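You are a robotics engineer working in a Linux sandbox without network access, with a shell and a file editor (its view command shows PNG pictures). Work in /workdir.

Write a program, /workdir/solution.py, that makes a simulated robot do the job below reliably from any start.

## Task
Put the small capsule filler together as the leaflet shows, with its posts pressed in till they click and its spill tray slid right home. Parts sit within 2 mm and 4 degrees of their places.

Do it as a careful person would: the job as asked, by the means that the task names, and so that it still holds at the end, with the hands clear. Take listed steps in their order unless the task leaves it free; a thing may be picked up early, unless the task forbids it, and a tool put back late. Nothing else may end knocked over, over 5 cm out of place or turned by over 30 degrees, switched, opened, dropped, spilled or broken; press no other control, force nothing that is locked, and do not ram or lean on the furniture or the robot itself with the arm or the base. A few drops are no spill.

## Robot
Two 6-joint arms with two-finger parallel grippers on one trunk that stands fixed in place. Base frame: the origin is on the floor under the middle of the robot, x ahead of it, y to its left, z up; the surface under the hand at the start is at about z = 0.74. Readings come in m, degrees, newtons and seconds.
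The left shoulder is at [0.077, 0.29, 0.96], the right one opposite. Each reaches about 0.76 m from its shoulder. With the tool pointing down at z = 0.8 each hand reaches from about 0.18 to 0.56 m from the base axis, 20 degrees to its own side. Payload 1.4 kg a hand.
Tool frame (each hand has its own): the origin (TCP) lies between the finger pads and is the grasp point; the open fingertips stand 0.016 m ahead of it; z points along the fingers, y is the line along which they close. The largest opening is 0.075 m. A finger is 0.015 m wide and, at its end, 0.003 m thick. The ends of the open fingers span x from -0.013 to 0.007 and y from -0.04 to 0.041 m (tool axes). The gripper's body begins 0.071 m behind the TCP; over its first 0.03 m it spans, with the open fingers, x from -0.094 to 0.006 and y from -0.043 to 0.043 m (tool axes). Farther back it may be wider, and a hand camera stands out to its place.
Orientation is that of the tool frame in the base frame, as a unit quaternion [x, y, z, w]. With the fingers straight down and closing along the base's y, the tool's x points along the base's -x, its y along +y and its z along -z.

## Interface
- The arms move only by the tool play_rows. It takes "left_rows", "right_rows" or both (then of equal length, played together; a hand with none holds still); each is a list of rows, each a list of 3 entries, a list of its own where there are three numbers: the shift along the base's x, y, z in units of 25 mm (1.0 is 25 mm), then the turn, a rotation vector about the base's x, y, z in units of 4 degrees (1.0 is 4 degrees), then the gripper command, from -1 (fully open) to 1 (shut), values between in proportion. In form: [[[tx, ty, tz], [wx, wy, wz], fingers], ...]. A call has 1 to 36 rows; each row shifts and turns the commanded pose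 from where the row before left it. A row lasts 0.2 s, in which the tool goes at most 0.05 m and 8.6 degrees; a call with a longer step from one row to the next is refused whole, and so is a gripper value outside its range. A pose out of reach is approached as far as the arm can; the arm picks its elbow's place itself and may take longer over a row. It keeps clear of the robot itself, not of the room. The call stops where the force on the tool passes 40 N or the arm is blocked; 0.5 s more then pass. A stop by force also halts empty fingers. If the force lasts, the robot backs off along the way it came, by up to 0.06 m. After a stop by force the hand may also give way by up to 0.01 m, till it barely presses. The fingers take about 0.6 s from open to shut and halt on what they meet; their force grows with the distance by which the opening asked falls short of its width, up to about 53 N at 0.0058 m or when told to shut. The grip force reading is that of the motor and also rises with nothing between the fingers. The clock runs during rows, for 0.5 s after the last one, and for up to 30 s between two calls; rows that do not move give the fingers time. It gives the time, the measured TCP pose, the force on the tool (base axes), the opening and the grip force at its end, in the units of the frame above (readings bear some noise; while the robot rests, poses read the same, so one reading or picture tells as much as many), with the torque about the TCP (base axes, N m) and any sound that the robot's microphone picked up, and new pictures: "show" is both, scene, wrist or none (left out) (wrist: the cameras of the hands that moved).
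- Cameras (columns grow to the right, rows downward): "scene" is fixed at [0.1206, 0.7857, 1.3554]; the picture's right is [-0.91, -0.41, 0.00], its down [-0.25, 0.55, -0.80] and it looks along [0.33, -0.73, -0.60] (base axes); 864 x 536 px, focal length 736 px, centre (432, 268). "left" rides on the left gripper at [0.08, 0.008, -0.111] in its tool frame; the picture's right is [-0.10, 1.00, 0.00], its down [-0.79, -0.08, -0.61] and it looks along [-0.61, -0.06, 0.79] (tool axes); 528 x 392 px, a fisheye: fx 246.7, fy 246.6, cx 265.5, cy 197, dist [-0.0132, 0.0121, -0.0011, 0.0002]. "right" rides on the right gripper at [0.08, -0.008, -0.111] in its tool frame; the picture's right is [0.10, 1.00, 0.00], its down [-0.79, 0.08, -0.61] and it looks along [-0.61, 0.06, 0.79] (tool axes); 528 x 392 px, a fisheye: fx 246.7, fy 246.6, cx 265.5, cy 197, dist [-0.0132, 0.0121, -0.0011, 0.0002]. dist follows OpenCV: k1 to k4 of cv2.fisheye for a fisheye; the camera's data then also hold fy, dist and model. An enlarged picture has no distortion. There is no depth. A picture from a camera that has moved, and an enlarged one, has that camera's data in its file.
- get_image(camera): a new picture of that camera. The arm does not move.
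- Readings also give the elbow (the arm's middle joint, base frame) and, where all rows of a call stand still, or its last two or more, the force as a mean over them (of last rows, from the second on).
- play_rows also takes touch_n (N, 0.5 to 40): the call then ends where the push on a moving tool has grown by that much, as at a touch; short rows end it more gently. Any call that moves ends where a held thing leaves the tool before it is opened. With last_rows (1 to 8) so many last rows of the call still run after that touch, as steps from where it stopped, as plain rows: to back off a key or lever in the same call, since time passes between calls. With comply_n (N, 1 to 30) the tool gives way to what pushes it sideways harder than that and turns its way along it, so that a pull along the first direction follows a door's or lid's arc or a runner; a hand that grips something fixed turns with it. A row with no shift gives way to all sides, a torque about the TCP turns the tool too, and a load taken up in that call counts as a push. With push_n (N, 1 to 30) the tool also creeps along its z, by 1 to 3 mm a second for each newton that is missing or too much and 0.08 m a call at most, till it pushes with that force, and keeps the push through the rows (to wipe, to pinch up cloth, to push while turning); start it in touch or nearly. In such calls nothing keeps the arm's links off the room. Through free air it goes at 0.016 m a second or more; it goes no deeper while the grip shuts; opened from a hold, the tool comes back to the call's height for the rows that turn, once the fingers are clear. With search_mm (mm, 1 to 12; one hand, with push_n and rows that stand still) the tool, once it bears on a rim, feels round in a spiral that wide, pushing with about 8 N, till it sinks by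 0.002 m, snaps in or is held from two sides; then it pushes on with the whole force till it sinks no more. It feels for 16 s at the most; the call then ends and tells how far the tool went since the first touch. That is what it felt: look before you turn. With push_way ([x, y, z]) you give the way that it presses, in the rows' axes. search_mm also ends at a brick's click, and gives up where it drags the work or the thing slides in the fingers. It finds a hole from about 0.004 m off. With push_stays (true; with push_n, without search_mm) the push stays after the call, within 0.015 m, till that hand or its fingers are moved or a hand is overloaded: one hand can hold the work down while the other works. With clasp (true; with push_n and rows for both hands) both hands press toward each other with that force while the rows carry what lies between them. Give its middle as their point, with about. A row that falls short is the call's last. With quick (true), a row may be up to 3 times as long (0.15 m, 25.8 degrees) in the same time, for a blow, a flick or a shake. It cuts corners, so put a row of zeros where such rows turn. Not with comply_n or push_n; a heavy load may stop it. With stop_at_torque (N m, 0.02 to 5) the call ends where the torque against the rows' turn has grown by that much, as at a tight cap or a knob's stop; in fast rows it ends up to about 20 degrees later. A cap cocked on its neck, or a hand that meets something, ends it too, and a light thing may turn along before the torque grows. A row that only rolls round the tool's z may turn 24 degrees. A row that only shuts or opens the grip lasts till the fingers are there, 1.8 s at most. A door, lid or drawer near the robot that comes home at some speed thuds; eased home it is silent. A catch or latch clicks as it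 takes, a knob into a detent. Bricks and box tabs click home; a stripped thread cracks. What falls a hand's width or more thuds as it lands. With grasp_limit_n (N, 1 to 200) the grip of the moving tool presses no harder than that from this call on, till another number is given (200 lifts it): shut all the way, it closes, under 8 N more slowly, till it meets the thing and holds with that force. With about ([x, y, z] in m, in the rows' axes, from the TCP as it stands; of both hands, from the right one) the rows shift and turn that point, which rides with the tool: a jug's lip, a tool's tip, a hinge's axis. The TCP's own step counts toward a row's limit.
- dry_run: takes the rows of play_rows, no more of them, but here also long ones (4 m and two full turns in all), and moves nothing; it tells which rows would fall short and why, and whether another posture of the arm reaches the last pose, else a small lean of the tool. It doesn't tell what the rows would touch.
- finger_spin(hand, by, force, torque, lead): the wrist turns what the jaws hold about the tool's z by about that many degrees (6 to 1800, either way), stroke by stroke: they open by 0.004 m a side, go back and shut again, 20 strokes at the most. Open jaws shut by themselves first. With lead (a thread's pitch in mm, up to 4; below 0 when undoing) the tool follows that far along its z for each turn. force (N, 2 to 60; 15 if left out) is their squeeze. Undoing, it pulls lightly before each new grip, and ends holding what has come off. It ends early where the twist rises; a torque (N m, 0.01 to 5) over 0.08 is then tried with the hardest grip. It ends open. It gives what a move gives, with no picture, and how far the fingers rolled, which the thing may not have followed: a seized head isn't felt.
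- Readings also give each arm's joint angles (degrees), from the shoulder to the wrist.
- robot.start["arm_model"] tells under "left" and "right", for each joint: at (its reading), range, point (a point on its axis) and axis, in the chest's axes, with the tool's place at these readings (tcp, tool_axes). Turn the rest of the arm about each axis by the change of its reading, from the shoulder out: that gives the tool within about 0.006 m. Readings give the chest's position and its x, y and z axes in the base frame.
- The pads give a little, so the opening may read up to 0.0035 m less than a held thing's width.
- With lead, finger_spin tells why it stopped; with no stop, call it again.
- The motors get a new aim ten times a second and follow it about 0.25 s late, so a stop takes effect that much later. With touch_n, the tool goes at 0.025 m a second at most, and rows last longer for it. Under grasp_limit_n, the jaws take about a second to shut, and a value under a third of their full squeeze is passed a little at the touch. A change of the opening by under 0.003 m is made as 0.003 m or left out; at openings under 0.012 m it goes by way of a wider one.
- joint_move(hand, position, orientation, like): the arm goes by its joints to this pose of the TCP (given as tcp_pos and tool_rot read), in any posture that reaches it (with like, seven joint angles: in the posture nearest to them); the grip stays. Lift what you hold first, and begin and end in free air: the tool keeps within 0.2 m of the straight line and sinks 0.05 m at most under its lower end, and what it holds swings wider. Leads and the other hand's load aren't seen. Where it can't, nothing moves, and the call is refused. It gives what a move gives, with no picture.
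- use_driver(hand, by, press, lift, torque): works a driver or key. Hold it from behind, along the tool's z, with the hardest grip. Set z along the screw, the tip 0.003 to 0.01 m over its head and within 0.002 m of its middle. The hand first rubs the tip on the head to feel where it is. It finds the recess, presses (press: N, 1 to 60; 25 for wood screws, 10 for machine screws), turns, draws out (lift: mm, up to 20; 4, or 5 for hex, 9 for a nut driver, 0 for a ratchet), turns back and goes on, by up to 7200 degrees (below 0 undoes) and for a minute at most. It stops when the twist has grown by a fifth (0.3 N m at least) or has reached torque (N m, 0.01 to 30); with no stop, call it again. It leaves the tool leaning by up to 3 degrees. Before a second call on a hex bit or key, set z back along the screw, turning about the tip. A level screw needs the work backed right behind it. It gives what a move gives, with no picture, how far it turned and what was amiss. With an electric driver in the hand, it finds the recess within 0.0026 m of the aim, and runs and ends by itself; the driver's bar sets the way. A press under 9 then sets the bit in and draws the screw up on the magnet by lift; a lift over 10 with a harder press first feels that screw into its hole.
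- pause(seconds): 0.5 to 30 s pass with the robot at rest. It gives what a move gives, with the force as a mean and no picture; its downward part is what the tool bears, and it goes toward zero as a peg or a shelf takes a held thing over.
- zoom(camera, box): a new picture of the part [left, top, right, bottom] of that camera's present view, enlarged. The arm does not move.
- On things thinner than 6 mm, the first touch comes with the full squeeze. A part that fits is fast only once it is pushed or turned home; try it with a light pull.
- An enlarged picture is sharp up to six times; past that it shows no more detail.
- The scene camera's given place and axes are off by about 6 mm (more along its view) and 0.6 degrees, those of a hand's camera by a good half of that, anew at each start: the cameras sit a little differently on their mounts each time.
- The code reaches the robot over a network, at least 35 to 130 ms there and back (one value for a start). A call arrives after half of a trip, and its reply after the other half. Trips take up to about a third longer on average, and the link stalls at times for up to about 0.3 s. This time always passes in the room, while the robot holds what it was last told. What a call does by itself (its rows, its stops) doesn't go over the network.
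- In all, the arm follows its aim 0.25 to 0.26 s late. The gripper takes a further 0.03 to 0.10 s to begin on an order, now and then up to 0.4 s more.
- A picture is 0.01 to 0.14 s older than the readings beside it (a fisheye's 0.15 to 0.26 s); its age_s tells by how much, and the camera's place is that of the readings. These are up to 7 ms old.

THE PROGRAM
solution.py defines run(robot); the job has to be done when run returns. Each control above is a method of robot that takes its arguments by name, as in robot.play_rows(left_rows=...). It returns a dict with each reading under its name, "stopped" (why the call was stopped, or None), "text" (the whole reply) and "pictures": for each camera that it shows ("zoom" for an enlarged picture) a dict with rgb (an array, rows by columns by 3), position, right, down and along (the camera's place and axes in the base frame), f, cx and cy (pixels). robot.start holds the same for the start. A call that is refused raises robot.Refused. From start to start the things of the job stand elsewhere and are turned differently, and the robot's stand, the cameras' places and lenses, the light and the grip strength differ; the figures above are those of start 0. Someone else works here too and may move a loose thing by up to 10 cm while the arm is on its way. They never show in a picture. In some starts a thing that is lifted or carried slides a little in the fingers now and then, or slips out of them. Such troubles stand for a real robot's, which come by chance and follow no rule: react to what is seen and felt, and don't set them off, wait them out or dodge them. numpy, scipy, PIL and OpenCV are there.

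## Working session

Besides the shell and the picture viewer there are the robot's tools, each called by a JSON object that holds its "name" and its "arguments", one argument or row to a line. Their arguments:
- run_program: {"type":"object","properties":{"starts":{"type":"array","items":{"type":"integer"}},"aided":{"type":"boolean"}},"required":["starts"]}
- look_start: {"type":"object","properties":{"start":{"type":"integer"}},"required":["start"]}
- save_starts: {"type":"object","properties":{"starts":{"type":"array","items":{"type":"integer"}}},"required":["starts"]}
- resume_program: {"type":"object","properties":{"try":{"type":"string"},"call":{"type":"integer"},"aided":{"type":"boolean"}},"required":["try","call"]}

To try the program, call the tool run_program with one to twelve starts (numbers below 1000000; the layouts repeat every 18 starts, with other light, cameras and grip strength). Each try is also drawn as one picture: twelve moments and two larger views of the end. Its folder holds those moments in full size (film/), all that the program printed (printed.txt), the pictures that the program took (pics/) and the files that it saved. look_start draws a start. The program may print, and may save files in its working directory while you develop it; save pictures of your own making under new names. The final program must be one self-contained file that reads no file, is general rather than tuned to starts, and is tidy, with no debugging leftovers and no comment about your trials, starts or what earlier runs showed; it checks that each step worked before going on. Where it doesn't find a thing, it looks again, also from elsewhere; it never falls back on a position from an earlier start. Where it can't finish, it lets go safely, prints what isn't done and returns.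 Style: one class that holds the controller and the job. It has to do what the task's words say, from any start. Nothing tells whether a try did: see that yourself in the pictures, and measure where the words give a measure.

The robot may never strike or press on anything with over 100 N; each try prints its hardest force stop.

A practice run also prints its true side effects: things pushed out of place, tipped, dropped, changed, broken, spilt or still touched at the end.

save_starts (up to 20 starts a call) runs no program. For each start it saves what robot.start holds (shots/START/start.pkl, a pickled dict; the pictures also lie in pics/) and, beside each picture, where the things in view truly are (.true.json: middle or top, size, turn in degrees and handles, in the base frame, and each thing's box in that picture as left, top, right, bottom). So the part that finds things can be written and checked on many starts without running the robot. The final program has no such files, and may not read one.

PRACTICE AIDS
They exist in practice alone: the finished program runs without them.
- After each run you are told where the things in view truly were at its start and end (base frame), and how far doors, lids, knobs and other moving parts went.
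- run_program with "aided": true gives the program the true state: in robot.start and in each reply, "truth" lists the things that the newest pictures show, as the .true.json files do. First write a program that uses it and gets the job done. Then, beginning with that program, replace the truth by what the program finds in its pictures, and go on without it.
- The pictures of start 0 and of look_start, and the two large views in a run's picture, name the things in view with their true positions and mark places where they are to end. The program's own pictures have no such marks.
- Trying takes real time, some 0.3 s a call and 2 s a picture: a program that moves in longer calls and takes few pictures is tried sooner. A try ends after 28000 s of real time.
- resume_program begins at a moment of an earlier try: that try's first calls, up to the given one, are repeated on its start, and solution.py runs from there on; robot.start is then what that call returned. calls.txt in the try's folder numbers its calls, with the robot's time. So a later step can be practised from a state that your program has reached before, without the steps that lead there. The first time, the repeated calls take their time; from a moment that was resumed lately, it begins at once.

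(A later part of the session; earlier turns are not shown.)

View /workdir/pics/m.png

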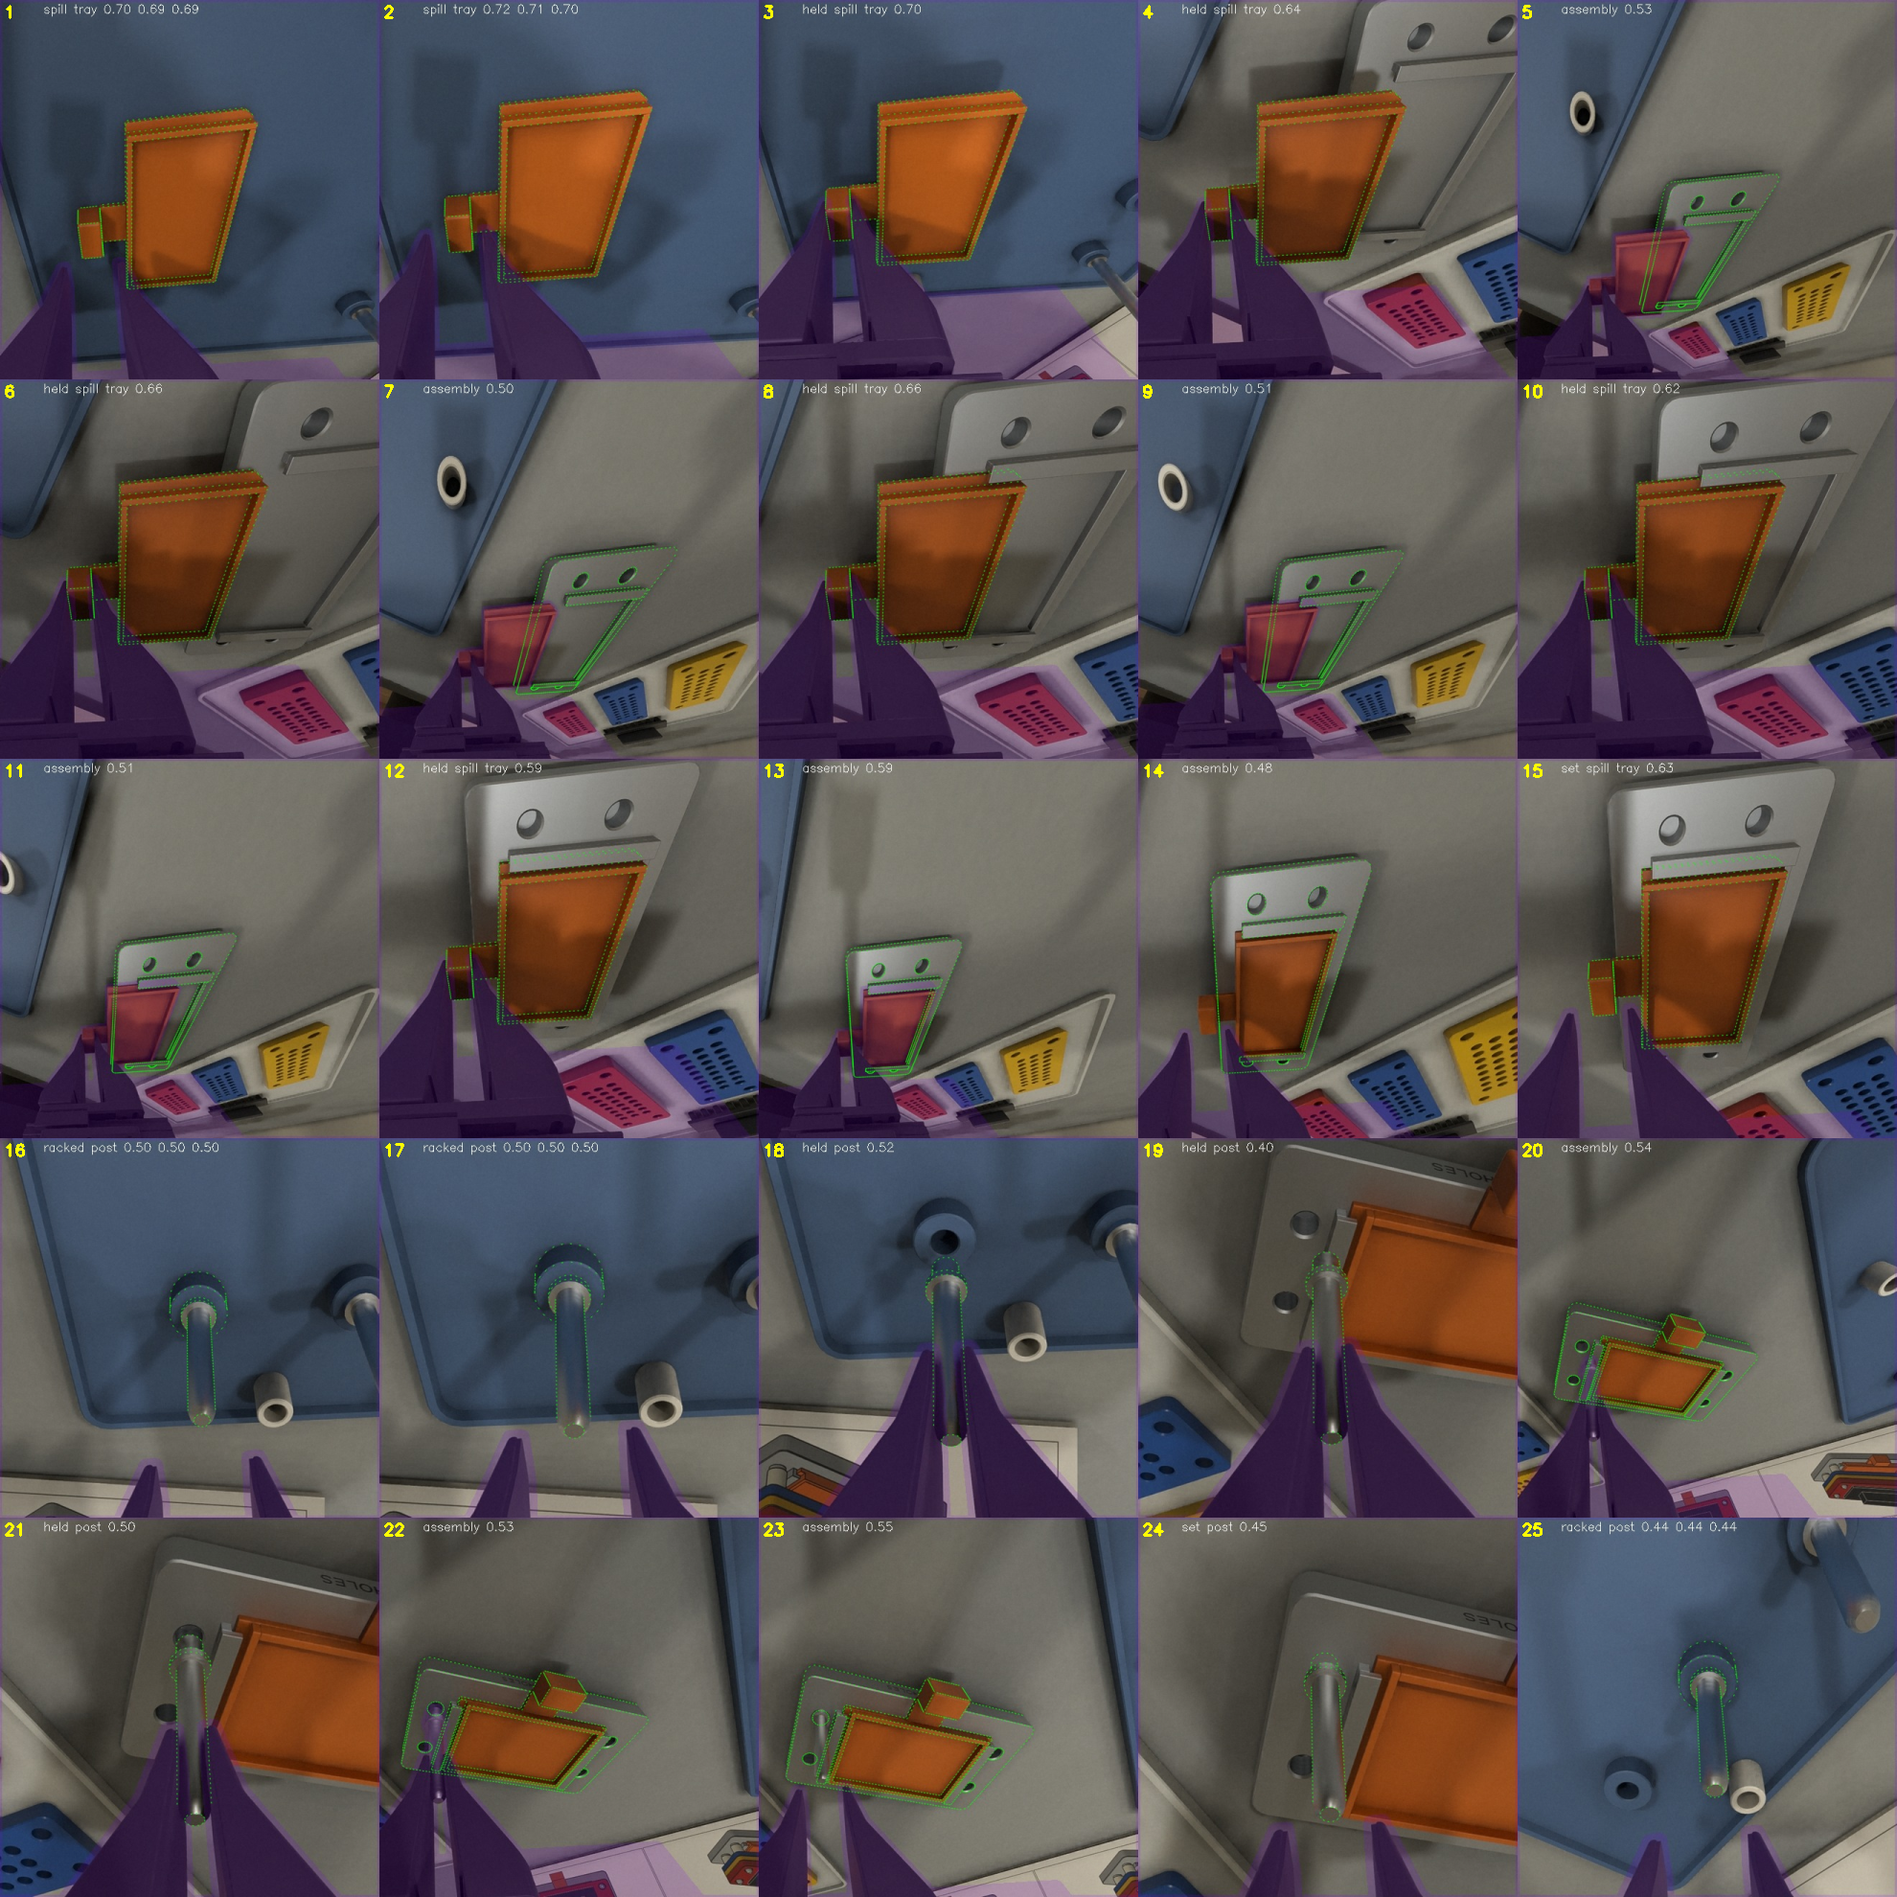

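```bash
cd /workdir && ls && wc -l dev/*.py && cat dev/vis.py dev/shapes.py
```

```text
a.txt
b.txt
dev
pics
runs
shots
solution.py
start0
truth.py
   123 dev/arms.py
    32 dev/cal0.py
    32 dev/cal1.py
    67 dev/debug.py
    61 dev/dlib.py
    68 dev/fit0.py
    14 dev/geo1.py
    48 dev/geo2.py
    49 dev/geo3.py
   649 dev/job.py
    30 dev/kin.py
    40 dev/models.py
    16 dev/mont.py
    11 dev/off.py
    14 dev/rect.py
   139 dev/shapes.py
    16 dev/t1.py
    29 dev/t2.py
    21 dev/t3.py
    11 dev/v.py
   375 dev/vis.py
   300 dev/vis_old.py
  2145 total
from types import SimpleNamespace as Record

import cv2
import numpy as np
from scipy.optimize import approx_fprime
from scipy.spatial import ConvexHull
from scipy.spatial.transform import Rotation

MM = 0.001
DEG = np.pi / 180
UP = np.array([0.0, 0.0, 1.0])
UNITS = np.array([MM, MM, MM, DEG, DEG, DEG])
SCALE = np.array([MM, MM, MM, 1, 1, 1])
HUES = {"red": (0, 14), "orange": (23, 12), "yellow": (46, 13), "blue": (215, 25)}


# ---- frames

def turn(vector):
    return cv2.Rodrigues(np.asarray(vector, float))[0]


def turn_vector(matrix):
    return cv2.Rodrigues(np.ascontiguousarray(matrix))[0].ravel()


def pose(place=(0, 0, 0), axes=None):
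    result = np.eye(4)
    result[:3, 3] = place
    if axes is not None:
        result[:3, :3] = axes
    return result


def flat_pose(x, y, z, yaw=0.0):
    return pose((x, y, z), turn(UP * yaw))


def inverse(frame):
    return pose(-frame[:3, :3].T @ frame[:3, 3], frame[:3, :3].T)


def carry(frame, points):
    return np.asarray(points) @ frame[:3, :3].T + frame[:3, 3]


def nudge(frame, step):
    """Shift a frame by step[:3] and turn it about its own origin by step[3:]."""
    return pose(frame[:3, 3] + step[:3], turn(step[3:]) @ frame[:3, :3])


def raised(frame, height):
    """A frame lifted by a height in mm."""
    return pose(frame[:3, 3] + UP * height * MM, frame[:3, :3])


def difference(frame, origin):
    """The step that nudges origin onto frame."""
    return np.r_[frame[:3, 3] - origin[:3, 3], turn_vector(frame[:3, :3] @ origin[:3, :3].T)]


def heading(frame):
    return np.arctan2(frame[1, 0], frame[0, 0])


def wrap(angle, period=2 * np.pi):
    return (angle + period / 2) % period - period / 2


def apart(one, other):
    """The level distance (mm) between two places."""
    return np.hypot(*(np.asarray(one)[:2] - np.asarray(other)[:2])) / MM


def tilt_of(frame):
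    return np.arccos(min(1.0, frame[2, 2])) / DEG


def unit(vectors):
    return vectors / np.maximum(np.linalg.norm(vectors, axis=-1, keepdims=True), 1e-12)


# ---- shapes: edges as rows of point and direction, convex solids, upright rods (given in mm)

def line(a, b, step=2.5):
    a, b = np.array(a, float), np.array(b, float)
    count = max(1, round(np.linalg.norm(b - a) / step))
    return np.c_[a + (np.arange(count)[:, None] + 0.5) / count * (b - a), np.tile(unit(b - a), (count, 1))]


def path(corners, step=2.5):
    return np.vstack([line(a, b, step) for a, b in zip(corners, corners[1:])])


def ring(x, y, z, radius, count=16, arc=(0, 360)):
    angle = (arc[0] + (np.arange(count) + 0.5) / count * (arc[1] - arc[0])) * DEG
    c, s = np.cos(angle), np.sin(angle)
    return np.c_[x + radius * c, y + radius * s, z + 0 * c, -s, c, 0 * c]


def outline(half_x, half_y, z, radius=0.0, y=0.0, step=2.5):
    a, b = half_x - radius, half_y - radius
    edges = [line((-a, y + s * half_y, z), (a, y + s * half_y, z), step) for s in (1, -1)]
    edges += [line((s * half_x, y - b, z), (s * half_x, y + b, z), step) for s in (1, -1)]
    if radius > 2:
        for k, (sx, sy) in enumerate(((1, 1), (-1, 1), (-1, -1), (1, -1))):
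            edges.append(ring(sx * a, y + sy * b, z, radius, 3, (90 * k, 90 * k + 90)))
    return np.vstack(edges)


def mirrored(edges):
    return np.vstack([edges, edges * [-1, 1, 1, -1, 1, 1]])


def hull(points):
    convex = ConvexHull(np.array(points, float) * MM)
    return Record(corners=convex.points[convex.vertices], planes=np.unique(convex.equations.round(7), axis=0))


def block(xs, ys, zs):
    return hull([(x, y, z) for x in xs for y in ys for z in zs])


def prism(edges, z0, z1):
    return hull([(x, y, z) for x, y in edges[:, :2] for z in (z0, z1)])


def cylinder(radius, z0, z1):
    return prism(ring(0, 0, 0, radius, 20), z0, z1)


def shape(edges, solids=(), rods=(), colour=None, spots=((0, 0, 0),)):
    """A rod is (x, y, z0, z1, radius). The spots are places on the top that show the colour."""
    edges = np.vstack(edges) * SCALE
    skin = [ring(x, y, z, radius, 8)[:, :3] * MM for x, y, z0, z1, radius in rods for z in np.arange(z1, z0, -5)]
    return Record(edges=edges, solids=list(solids), rods=np.reshape(rods, (-1, 5)).astype(float), colour=colour,
                  spots=np.array(spots, float)[:, :3] * MM, points=np.vstack([edges[::2, :3]] + skin))


def joined(whole, part, place):
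    """The shape of a whole with a part set on it at a place (mm)."""
    x, y, z = place
    shift = np.array(place) * MM
    solids = [Record(corners=solid.corners + shift, planes=solid.planes - np.outer(solid.planes[:, :3] @ shift, (0, 0, 0, 1)))
              for solid in part.solids]
    return Record(edges=np.vstack([whole.edges, part.edges + np.r_[shift, 0, 0, 0]]), solids=whole.solids + solids,
                  rods=np.vstack([whole.rods, part.rods + (x, y, z, z, 0)]), colour=None, spots=whole.spots,
                  points=np.vstack([whole.points, part.points + shift]))


def size_of(part):
    """The middle of a shape and its radius (mm)."""
    middle = (part.points.min(0) + part.points.max(0)) / 2
    return middle, np.linalg.norm(part.points - middle, axis=1).max() / MM


def distance(one, one_frame, other, other_frame):
    """About how far apart (mm) two shapes are; below 0 where they overlap."""
    relative, nearest = inverse(one_frame) @ other_frame, np.inf
    for part, points in ((one, carry(relative, other.points)), (other, carry(inverse(relative), one.points))):
        for solid in part.solids:
            nearest = min(nearest, (solid.planes[:, :3] @ points.T + solid.planes[:, 3:]).max(0).min())
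    return nearest / MM


def edges_seen(part, frame, view):
    """The edges of a part that it does not hide from the view itself, in the part's own frame."""
    eye = carry(inverse(frame), view.camera[:3, 3])
    edges = [part.edges]
    for x, y, z0, z1, radius in part.rods:
        offset = eye[:2] / MM - (x, y)
        opening = np.arccos(min(1.0, radius / np.linalg.norm(offset)))
        for angle in np.arctan2(offset[1], offset[0]) + np.array([opening, -opening]):
            px, py = x + radius * np.cos(angle), y + radius * np.sin(angle)
            edges.append(line((px, py, z0), (px, py, z1), 1.5) * SCALE)
    edges = np.vstack(edges)
    for solid in part.solids:
        at_edge = edges[:, :3] @ solid.planes[:, :3].T + solid.planes[:, 3] + 0.1 * MM
        slope = (eye - edges[:, :3]) @ solid.planes[:, :3].T
        cut = -at_edge / np.where(np.abs(slope) < 1e-12, 1e-12, slope)
        edges = edges[np.where(slope < 0, cut, 0).max(1).clip(0) >= np.where(slope >= 0, cut, 1).min(1)]
    return edges


# ---- pictures

def camera_frame(picture):
    axes = np.array([picture["right"], picture["down"], picture["along"]]).T
    return pose(picture["position"], Rotation.from_matrix(axes).as_matrix())


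def make_view(picture, camera):
    rgb = picture["rgb"]
    tone = cv2.GaussianBlur(np.log(rgb.astype(np.float32) + 25), (0, 0), 0.9)
    grain = float(np.median(np.linalg.norm(tone[:, 2:] - tone[:, :-2], axis=2)))
    clear = np.zeros(rgb.shape[:2], np.uint8)
    clear[3:-3, 3:-3] = 1
    return Record(rgb=rgb, tone=tone, floor=3 * max(grain, 0.004) + 0.02, f=picture["f"], camera=camera, clear=clear,
                  centre=np.array([picture["cx"], picture["cy"]]) - 0.5)


def project(view, points):
    local = carry(inverse(view.camera), points)
    return view.f * local[..., :2] / np.maximum(local[..., 2:], 1e-3) + view.centre


def on_plane(view, pixels, z):
    flat = (np.asarray(pixels, float) - view.centre) / view.f
    way = np.concatenate([flat, np.ones_like(flat[..., :1])], -1) @ view.camera[:3, :3].T
    return view.camera[:3, 3] + way * ((z - view.camera[2, 3]) / np.minimum(way[..., 2:], -1e-3))


def is_clear(view, pixels):
    spot = np.clip(pixels + 0.5, 0, np.array(view.clear.shape[::-1]) - 1).astype(int)
    return view.clear[spot[..., 1], spot[..., 0]] > 0


def covered(view, part, frame, margin=1.2 * MM):
    """The view without what lies behind a part."""
    clear = view.clear.copy()
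    width = int(2 * margin * view.f / np.linalg.norm(frame[:3, 3] - view.camera[:3, 3])) + 4
    for solid in part.solids:
        corners = cv2.convexHull(project(view, carry(frame, solid.corners)).clip(-2e4, 2e4).astype(np.int32))
        cv2.fillConvexPoly(clear, corners, 0)
        cv2.polylines(clear, [corners], True, 0, width)
    return Record(**{**vars(view), "clear": clear})


def in_picture(view, frame, edges):
    """Pixels, edge normals, and how a nudge of the frame moves each edge along its normal."""
    world = carry(frame, edges[:, :3])
    local = carry(inverse(view.camera), world)
    depth = np.maximum(local[:, 2:], 1e-3)
    flat = local[:, :2] / depth
    way = edges[:, 3:] @ frame[:3, :3].T @ view.camera[:3, :3]
    tangent = unit(way[:, :2] - flat * way[:, 2:])
    normal = np.c_[-tangent[:, 1], tangent[:, 0]]
    pull = (np.c_[normal, -(normal * flat).sum(1)] * view.f / depth) @ view.camera[:3, :3].T
    return view.f * flat + view.centre, normal, np.c_[pull, np.cross(world - frame[:3, 3], pull)]


def edge_peaks(view, pixels, normals, span):
    """Offsets and strengths (0 to 1) of the picture's edges across each model edge."""
    offsets = np.arange(-span - 2, span + 2.1, 1.0)
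    along = np.c_[normals[:, 1], -normals[:, 0]]
    profile = 0
    for slide in (-1.5, 0, 1.5):
        spots = ((pixels + slide * along)[:, None] + offsets[:, None] * normals[:, None]).astype(np.float32)
        profile = profile + cv2.remap(view.tone, spots[..., 0], spots[..., 1], cv2.INTER_LINEAR,
                                      borderMode=cv2.BORDER_REPLICATE) / 3
    slope = np.linalg.norm(profile[:, 2:] - profile[:, :-2], axis=2)
    before, middle, after = slope[:, :-2], slope[:, 1:-1], slope[:, 2:]
    places = offsets[2:-2] + 0.5 * ((before - after) / np.minimum(before - 2 * middle + after, -1e-9)).clip(-1, 1)
    strength = middle ** 2 / (middle ** 2 + view.floor ** 2) * (middle / (middle + 0.1) + 1) / 2
    return places, strength * ((middle >= before) & (middle > after))


def spread(shift, lift, tilt, yaw):
    """A covariance from deviations in mm and degrees."""
    return np.diag(np.square(np.array([shift, shift, lift, tilt, tilt, yaw]) * UNITS))


def refine(sights, frame, prior, blur=2.0, about=None):
    """Fit a frame to (view, shape) pairs. prior is its covariance about `about`, blur the first tolerance in mm.

    The result holds the frame, the share of edges found, their count and the fit's information matrix."""
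    about = frame if about is None else about
    prior_weight = np.linalg.inv(prior)
    seen = [(view, edges_seen(part, frame, view)) for view, part in sights]
    result = Record(frame=frame, score=0.0, count=0, info=np.zeros((6, 6)))
    for width in (blur, 0.7 * blur, 0.45 * blur, 0.3 * blur, 0.2, 0.15):
        data = []
        for view, edges in seen:
            pixels, normals, jacobian = in_picture(view, frame, edges)
            keep = is_clear(view, pixels)
            if keep.sum() >= 10:
                sigma = max(0.7, max(width, 0.15) * MM * np.median(np.linalg.norm(jacobian[keep, :3], axis=1)))
                data.append((jacobian[keep], sigma) + edge_peaks(view, pixels[keep], normals[keep], int(3 * sigma + 2)))
        if not data:
            return Record(frame=frame, score=0.0, count=0, info=np.zeros((6, 6)))
        step, offset = np.zeros(6), difference(frame, about)
        for _ in range(4):
            info, gradient, found, count = np.zeros((6, 6)), np.zeros(6), 0.0, 0
            for jacobian, sigma, places, strength in data:
                belief = strength * np.exp(-0.5 * ((places - (jacobian @ step)[:, None]) / sigma) ** 2)
                total = belief.sum(1)
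                weight = total / (total + 0.15) / (2 * sigma) ** 2
                info += jacobian.T @ (jacobian * weight[:, None])
                gradient += jacobian.T @ (weight * (belief * places).sum(1) / (total + 1e-12))
                found += belief.max(1).sum()
                count += len(total)
            step = np.linalg.solve(info + prior_weight, gradient - prior_weight @ offset)
        frame = nudge(frame, step)
        result = Record(frame=frame, score=found / count, count=count, info=info)
    return result


def edge_layers(view, corner, cell, size):
    """How near each cell of a level grid lies to an edge of the picture, for eight directions."""
    dx, dy = (cv2.Sobel(view.tone, cv2.CV_32F, *order) / 4 for order in ((1, 0), (0, 1)))
    xx, yy, xy = (cv2.GaussianBlur((a * b) @ np.ones(3, np.float32), (0, 0), 0.7) for a, b in ((dx, dx), (dy, dy), (dx, dy)))
    angle = 0.5 * np.arctan2(2 * xy, xx - yy)
    power = np.hypot(xx - yy, 2 * xy)
    columns, rows = np.meshgrid(*(np.arange(n, dtype=np.float32) for n in power.shape[::-1]))
    sides = [cv2.remap(power, columns + s * np.cos(angle), rows + s * np.sin(angle), cv2.INTER_LINEAR) for s in (1, -1)]
    crest = (power >= np.maximum(*sides)) & (power > 0.2 * view.floor ** 2) & (view.clear > 0)
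    pixels = np.c_[columns[crest], rows[crest]]
    here = on_plane(view, pixels, corner[2])
    way = on_plane(view, pixels + np.c_[-np.sin(angle[crest]), np.cos(angle[crest])], corner[2]) - here
    weight = power[crest] / (power[crest] + view.floor ** 2) * np.linalg.norm(way, axis=1) / cell
    cells = np.round((here - corner)[:, :2] / cell).astype(int)
    keep = ((cells >= 0) & (cells < size)).all(1)
    index, weight, angle = cells[keep] @ (size, 1), weight[keep], np.arctan2(way[keep, 1], way[keep, 0])
    layers = []
    for k in range(8):
        layer = np.bincount(index, weight * np.cos(angle - k * np.pi / 8) ** 16, size * size).reshape(size, size)
        layer = np.minimum(cv2.GaussianBlur(layer.astype(np.float32), (0, 0), 1.0) * 2.5, 1)
        layers.append(layer - cv2.blur(layer, (11, 11)))
    return layers


def colour_layer(view, corner, cell, size, colour):
    """Which cells of a level grid show a colour."""
    pixels = project(view, corner + cell * np.moveaxis(np.mgrid[:size, :size, :1][..., 0], 0, -1)).astype(np.float32)
    rgb = cv2.remap(cv2.blur(view.rgb, (3, 3)), pixels[..., 0], pixels[..., 1], cv2.INTER_LINEAR, borderMode=cv2.BORDER_REPLICATE)
    hue, saturation, value = cv2.split(cv2.cvtColor(rgb.astype(np.float32) + 2, cv2.COLOR_RGB2HSV))
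    if colour in HUES:
        middle, width = HUES[colour]
        match = (np.abs(wrap(hue - middle, 360)) < width) & (saturation > 0.3)
    elif colour == "black":
        match = (value < 0.65 * np.percentile(view.rgb.max(2), 70)) & (saturation < 0.55)
    elif colour == "white":
        pale = value * (1 - saturation)
        match = (pale > 1.12 * cv2.morphologyEx(pale, cv2.MORPH_OPEN, np.ones((int(0.024 / cell),) * 2))) & (saturation < 0.27)
    else:
        match = saturation < 0.35
    return (match & is_clear(view, pixels)).astype(np.float32)


def search(view, part, frame, reach, yaws, prior, cell=1.5, tries=3):
    """Fits of a part, best first, from level shifts within reach (mm) at each of the yaws (degrees)."""
    height = np.median(carry(frame, part.spots)[:, 2])
    middle = on_plane(view, project(view, np.r_[frame[:2, 3], height]), height)
    patterns = []
    for yaw in yaws:
        turned = nudge(frame, np.r_[0, 0, 0, UP * yaw * DEG])
        edges = edges_seen(part, turned, view)
        edges = edges[::len(edges) // 200 + 1]
        here, ahead, spots = (on_plane(view, project(view, carry(turned, points)), height) - middle
                              for points in (edges[:, :3], edges[:, :3] + MM * edges[:, 3:], part.spots))
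        layer = np.round(np.arctan2(*(ahead - here)[:, 1::-1].T) / (np.pi / 8)).astype(int) % 8
        patterns.append((turned, layer, *(np.round(points[:, :2] / (cell * MM)).astype(int) for points in (here, spots))))
    steps = int(reach / cell)
    border = min(400, max(np.abs(np.vstack(pattern[2:])).max() for pattern in patterns) + 8)
    grid = (middle - np.array([1, 1, 0]) * (steps + border) * cell * MM, cell * MM, 2 * (steps + border) + 1)
    layers = edge_layers(view, *grid)
    tints = colour_layer(view, *grid, part.colour) if part.colour else np.ones_like(layers[0])
    guesses, span = [], 2 * steps + 1
    for turned, layer, cells, spots in patterns:
        cells, spots = (np.clip(points + border, 0, 2 * border) for points in (cells, spots))
        tint = sum(tints[i:i + span, j:j + span] for i, j in spots) / len(spots)
        scores = sum(layers[k][i:i + span, j:j + span] for k, (i, j) in zip(layer, cells)) / len(layer) * np.minimum(0.1 + 1.5 * tint, 1)
        for _ in range(tries):
            i, j = np.unravel_index(scores.argmax(), scores.shape)
            guesses.append((scores[i, j], tint[i, j], nudge(turned, np.array([i - steps, j - steps, 0, 0, 0, 0]) * cell * MM)))
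            scores[max(0, i - 2):i + 3, max(0, j - 2):j + 3] = -1
    fits = []
    for _, tint, guess in sorted(guesses, key=lambda guess: -guess[0])[:tries]:
        fit = refine([(view, part)], guess, prior, cell)
        rough = refine([(view, part)], guess, prior, max(cell, size_of(part)[1] / 17))
        fit = max(fit, refine([(view, part)], rough.frame, prior, cell, guess), key=lambda fit: fit.score)
        whole = len(edges_seen(part, fit.frame, view))
        fit.score *= min(0.4 + 1.5 * tint, 1) * min(1, fit.count / (0.4 * whole))
        fits.append(fit)
    return sorted(fits, key=lambda fit: -fit.score)
from vis import *

# ---- the parts (mm, origin at the middle of the underside)

POST_PLACES = [(x, y) for x in (62, -62) for y in (-16, 16)]
BASE_TOP, PIN, COLLAR, POST_LENGTH, SPACER_LENGTH = 15.8, 10, 2, 67, 18
POST_TOP = BASE_TOP - PIN + POST_LENGTH
FINGERTIP = 13.2


def lattice(xs, ys, z):
    return [(x, y, z) for x in xs for y in ys]


def base_shape():
    lip = [(47.7, -23.9, 22), (54.15, -23.9, 22), (54.15, 30.9, 22), (47.7, 30.9, 22), (47.7, -23.9, 22)]
    edges = [outline(75.6, 39.8, z, 6.2) for z in (1.5, 15.5)]
    edges += [ring(x, y, BASE_TOP, 5, 20) for x, y in POST_PLACES]
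    edges += [mirrored(path(lip)), mirrored(line((54.15, -23.9, BASE_TOP), (54.15, 30.9, BASE_TOP)))]
    edges += [line((-47.5, y, z), (47.5, y, z)) for y in (28.65, 30.9) for z in (BASE_TOP, 19.5)]
    solids = [prism(outline(75.6, 39.8, 0, 6.2), 1.5, 15.5), block((-47.5, 47.5), (28.65, 30.9), (15, 19.5))]
    for side in (1, -1):
        solids += [block((side * x, side * 54.15), (-23.9, 30.9), (z, 22)) for x, z in ((47.7, 19.5), (51, 15))]
    return shape(edges, solids, colour="grey", spots=lattice((-70, -35, 0, 35, 70), (-34, 0, 34), BASE_TOP))


def spill_shape():
    edges = [outline(45.9, 28, 7.5), outline(43.5, 25.6, 7.5), outline(43.5, 25.6, 2.7),
             line((-45.9, 28, 0), (45.9, 28, 0)), mirrored(line((11, -28, 0), (45.9, -28, 0))),
             mirrored(line((45.9, -28, 2.5), (45.9, 28, 2.5)))]
    for z in (0, 2.5):
        edges += [mirrored(path([(45.9, -28, z), (50, -28, z), (50, 24, z), (47, 28, z)])),
                  mirrored(line((11, -28, z), (11, -41.5, z)))]
    edges += [outline(10.75, 5.85, z, 1, -48, 1.5) for z in (0.7, 17.3)]
    edges += [mirrored(line((10.75, y, 2.6), (10.75, y, 17), 1.5)) for y in (-42.15, -53.85)]
    solids = [hull([(side * x, y, z) for side in (1, -1) for x, y in ((50, -28), (50, 24), (47, 28)) for z in (0, 2.5)]),
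              block((-11, 11), (-42, -27), (0, 2.5)), block((-10.75, 10.75), (-53.85, -42.15), (0.7, 17.3))]
    for side in (1, -1):
        solids += [block((-45.9, 45.9), (side * 25.6, side * 28), (1, 7.5)), block((side * 43.5, side * 45.9), (-28, 28), (1, 7.5))]
    return shape(edges, solids, colour="orange", spots=lattice((-35, 0, 35), (-18, 18), 5) + lattice((-6, 6), (-35, -42, -49), 5))


def plate_shape(thickness, colour):
    edges = [outline(73, 26.85, z, 5.2) for z in (0.6, thickness - 0.3)]
    edges += [ring(x, y, thickness - 0.6, 4.42, 16) for x, y in POST_PLACES]
    edges += [ring(12 * i - 42, 12 * j, thickness - 0.6, 3.78, 8) for i in range(8) for j in (-1, 0, 1)]
    spots = lattice((-45, -15, 15, 45), (-21, 21), thickness) + lattice((-62, 62), (0,), thickness)
    return shape(edges, [prism(outline(73, 26.85, 0, 5.2), 0.6, thickness - 0.3)], colour=colour, spots=spots)


def tamper_shape():
    edges = [outline(49, 18.8, z, step=2) for z in (12.4, 16.6)] + [outline(30, 6, 34, 2, step=4)]
    solids = [block((-49, 49), (-18.8, 18.8), (12.4, 16.6)), block((-30, 30), (-6, 6), (16, 34))]
    return shape(edges, solids, colour="black", spots=lattice((-42, -15, 15, 42), (-13, 0, 13), 16.6))


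def spacer_shape():
    edges = [ring(0, 0, z, radius, 24) for z in (0, SPACER_LENGTH) for radius in (7, 4.4)]
    return shape(edges, [cylinder(7, 0, SPACER_LENGTH)], [(0, 0, 0, SPACER_LENGTH, 7)], "white", ring(0, 0, SPACER_LENGTH, 5.7, 8))


def lying(part, spots):
    """A round part with colour spots along its side, for when it lies with its x up."""
    return Record(**{**vars(part), "spots": np.array(spots, float) * MM})


def post_shape():
    shoulder, neck = PIN + COLLAR, POST_LENGTH - 4
    edges = [ring(0, 0, z, 6, 24) for z in (PIN, shoulder)] + [ring(0, 0, POST_LENGTH, 2.3, 12), ring(0, 0, 0.8, 4, 16)]
    solids = [cylinder(4, shoulder, neck), cylinder(6, PIN, shoulder), cylinder(4, 0.8, PIN)]
    return shape(edges, solids, [(0, 0, shoulder, neck, 4), (0, 0, 0.8, PIN, 4)], spots=ring(0, 0, shoulder, 5, 8))


def socket_shape():
    return shape([ring(0, 0, z, 10, 24) for z in (0, PIN)], [cylinder(10, 0, PIN)], [(0, 0, 0, PIN, 10)], spots=[(0, 0, PIN)])


def tray_shape(colour):
    edges = [outline(135, 140, 0, 10, step=6), outline(135, 140, 8, 10, step=6), outline(132, 137, 8, 8, step=6)]
    spots = lattice((-120, 120), (-100, -50, 0, 50, 100), 8) + lattice((-60, 0, 60), (-125, 125), 8)
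    return shape(edges, [block((-132, 132), (-137, 137), (0, 4))], colour=colour, spots=spots)


def finger_shape(gap):
    """Both fingers and the gripper's body in the tool's frame, at an opening in mm."""
    levels = [(FINGERTIP, 7, -5.3, 0, 2.7), (FINGERTIP - 27, 6.7, -29, 0.65, 7.6), (FINGERTIP - 66, 6, -80, 3.3, 24.1)]
    edges, solids = [], [block((-94, 9), (-65, 65), (-100, FINGERTIP - 66))]
    for side in (1, -1):
        tip, knee, root = ([(x, side * (gap / 2 + y), z) for x, y in ((front, inner), (front, outer), (back, outer), (back, inner))]
                           for z, front, back, inner, outer in levels)
        edges += [path([tip[1], knee[1], root[1]], 1.5), line(tip[3], knee[3], 1.5), line(tip[0], tip[1], 0.6), line(tip[0], tip[3], 1.5)]
        solids += [hull(tip + knee), hull(knee + root)]
    return shape(edges, solids, spots=[(7, 0, FINGERTIP)])


def hand_shape(gap):
    """The fingers, the gripper's body and the camera, for keeping them clear of things."""
    hand = finger_shape(gap)
    hand.solids[0] = block((-94, 9), (-62, 62), (-105, -66))
    hand.solids.append(block((70, 106), (-22, 22), (-140, -104)))
    hand.points = np.vstack([hand.points] + [solid.corners for solid in hand.solids])
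    return hand


def kind(name, part, side, good, period=360, rest=np.eye(4), weight=0.2, slack=0.7, grips=()):
    """A sort of thing. good is the share of its edges that proves it, period the turn after which it looks the same
    (0 if round), rest its frame as it lies on a level place, slack how far (degrees) it may tilt there."""
    return Record(name=name, shape=part, side=side, good=good, period=period, rest=rest, weight=weight, slack=slack, grips=grips)


def grips(place, width, opening, headings, leans, easiest=8, tip=0):
    """Ways to take a thing, with the fingertips down to a place (mm, on the level that it rests on)."""
    return [Record(place=np.array(place) * MM, width=width, opening=opening, heading=yaw, lean=lean,
                   tip=tip * np.cos(yaw * DEG), cost=abs(lean - easiest) / 20) for yaw in headings for lean in leans]


def all_kinds():
    round_about, both_ways, leans = (0, 30, -30, 60, -60, 90, -90), (0, 180), (-8, 0, 8, 16, 24, 32)
    on_side = turn((0, -np.pi / 2, 0))
    plate_grips = grips((0, 0, 1.5), 54, 68, both_ways, leans, 4)
    kinds = [
        kind("post tray", tray_shape("blue"), "left", 0.4, 180),
        kind("plate tray", tray_shape("grey"), "right", 0.4, 180),
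        kind("socket", socket_shape(), "left", 0.5, 0),
        kind("base", base_shape(), "left", 0.4, weight=5, grips=grips((0, -4.5, 5.6), 71, 75, both_ways, leans, tip=8)),
        kind("spill tray", spill_shape(), "left", 0.45, slack=2,
             grips=grips((0, -48, 5), 21.5, 36, (90, -90), leans) + grips((0, -48, 6), 12, 24, both_ways, leans)),
        kind("racked post", joined(socket_shape(), post_shape(), (0, 0, 0)), "left", 0.42, 0, slack=1,
             grips=grips((0, 0, 44), 8, 22, round_about, (6, 13, 20, 28), 13)),
        kind("post", post_shape(), "left", 0.42, 0, slack=2, grips=grips((0, 0, 44), 8, 22, round_about, (6, 13, 20, 28), 13)),
        kind("spacer", spacer_shape(), "left", 0.55, 0, grips=grips((0, 0, 4), 14, 28, round_about, (4, 13, 22, 32), 13)),
        kind("lying spacer", lying(spacer_shape(), [(7, 0, z) for z in (3, 7, 11, 15)]), "left", 0.45, 180,
             pose((9 * MM, 0, 7 * MM), on_side), grips=grips((0, 0, 1.5), 14, 30, both_ways, (-32, -25, 32, 42))),
        kind("blue plate", plate_shape(9, "blue"), "right", 0.5, 180, weight=0.7, grips=plate_grips),
        kind("yellow plate", plate_shape(9, "yellow"), "right", 0.5, 180, weight=0.7, grips=plate_grips),
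        kind("red plate", plate_shape(12, "red"), "right", 0.5, 180, weight=0.9, grips=plate_grips),
        kind("tamper", tamper_shape(), "right", 0.5, 180, weight=0.5, slack=4, grips=grips((0, 0, 20), 13, 30, both_ways, leans)),
    ]
    return {each.name: each for each in kinds}
```

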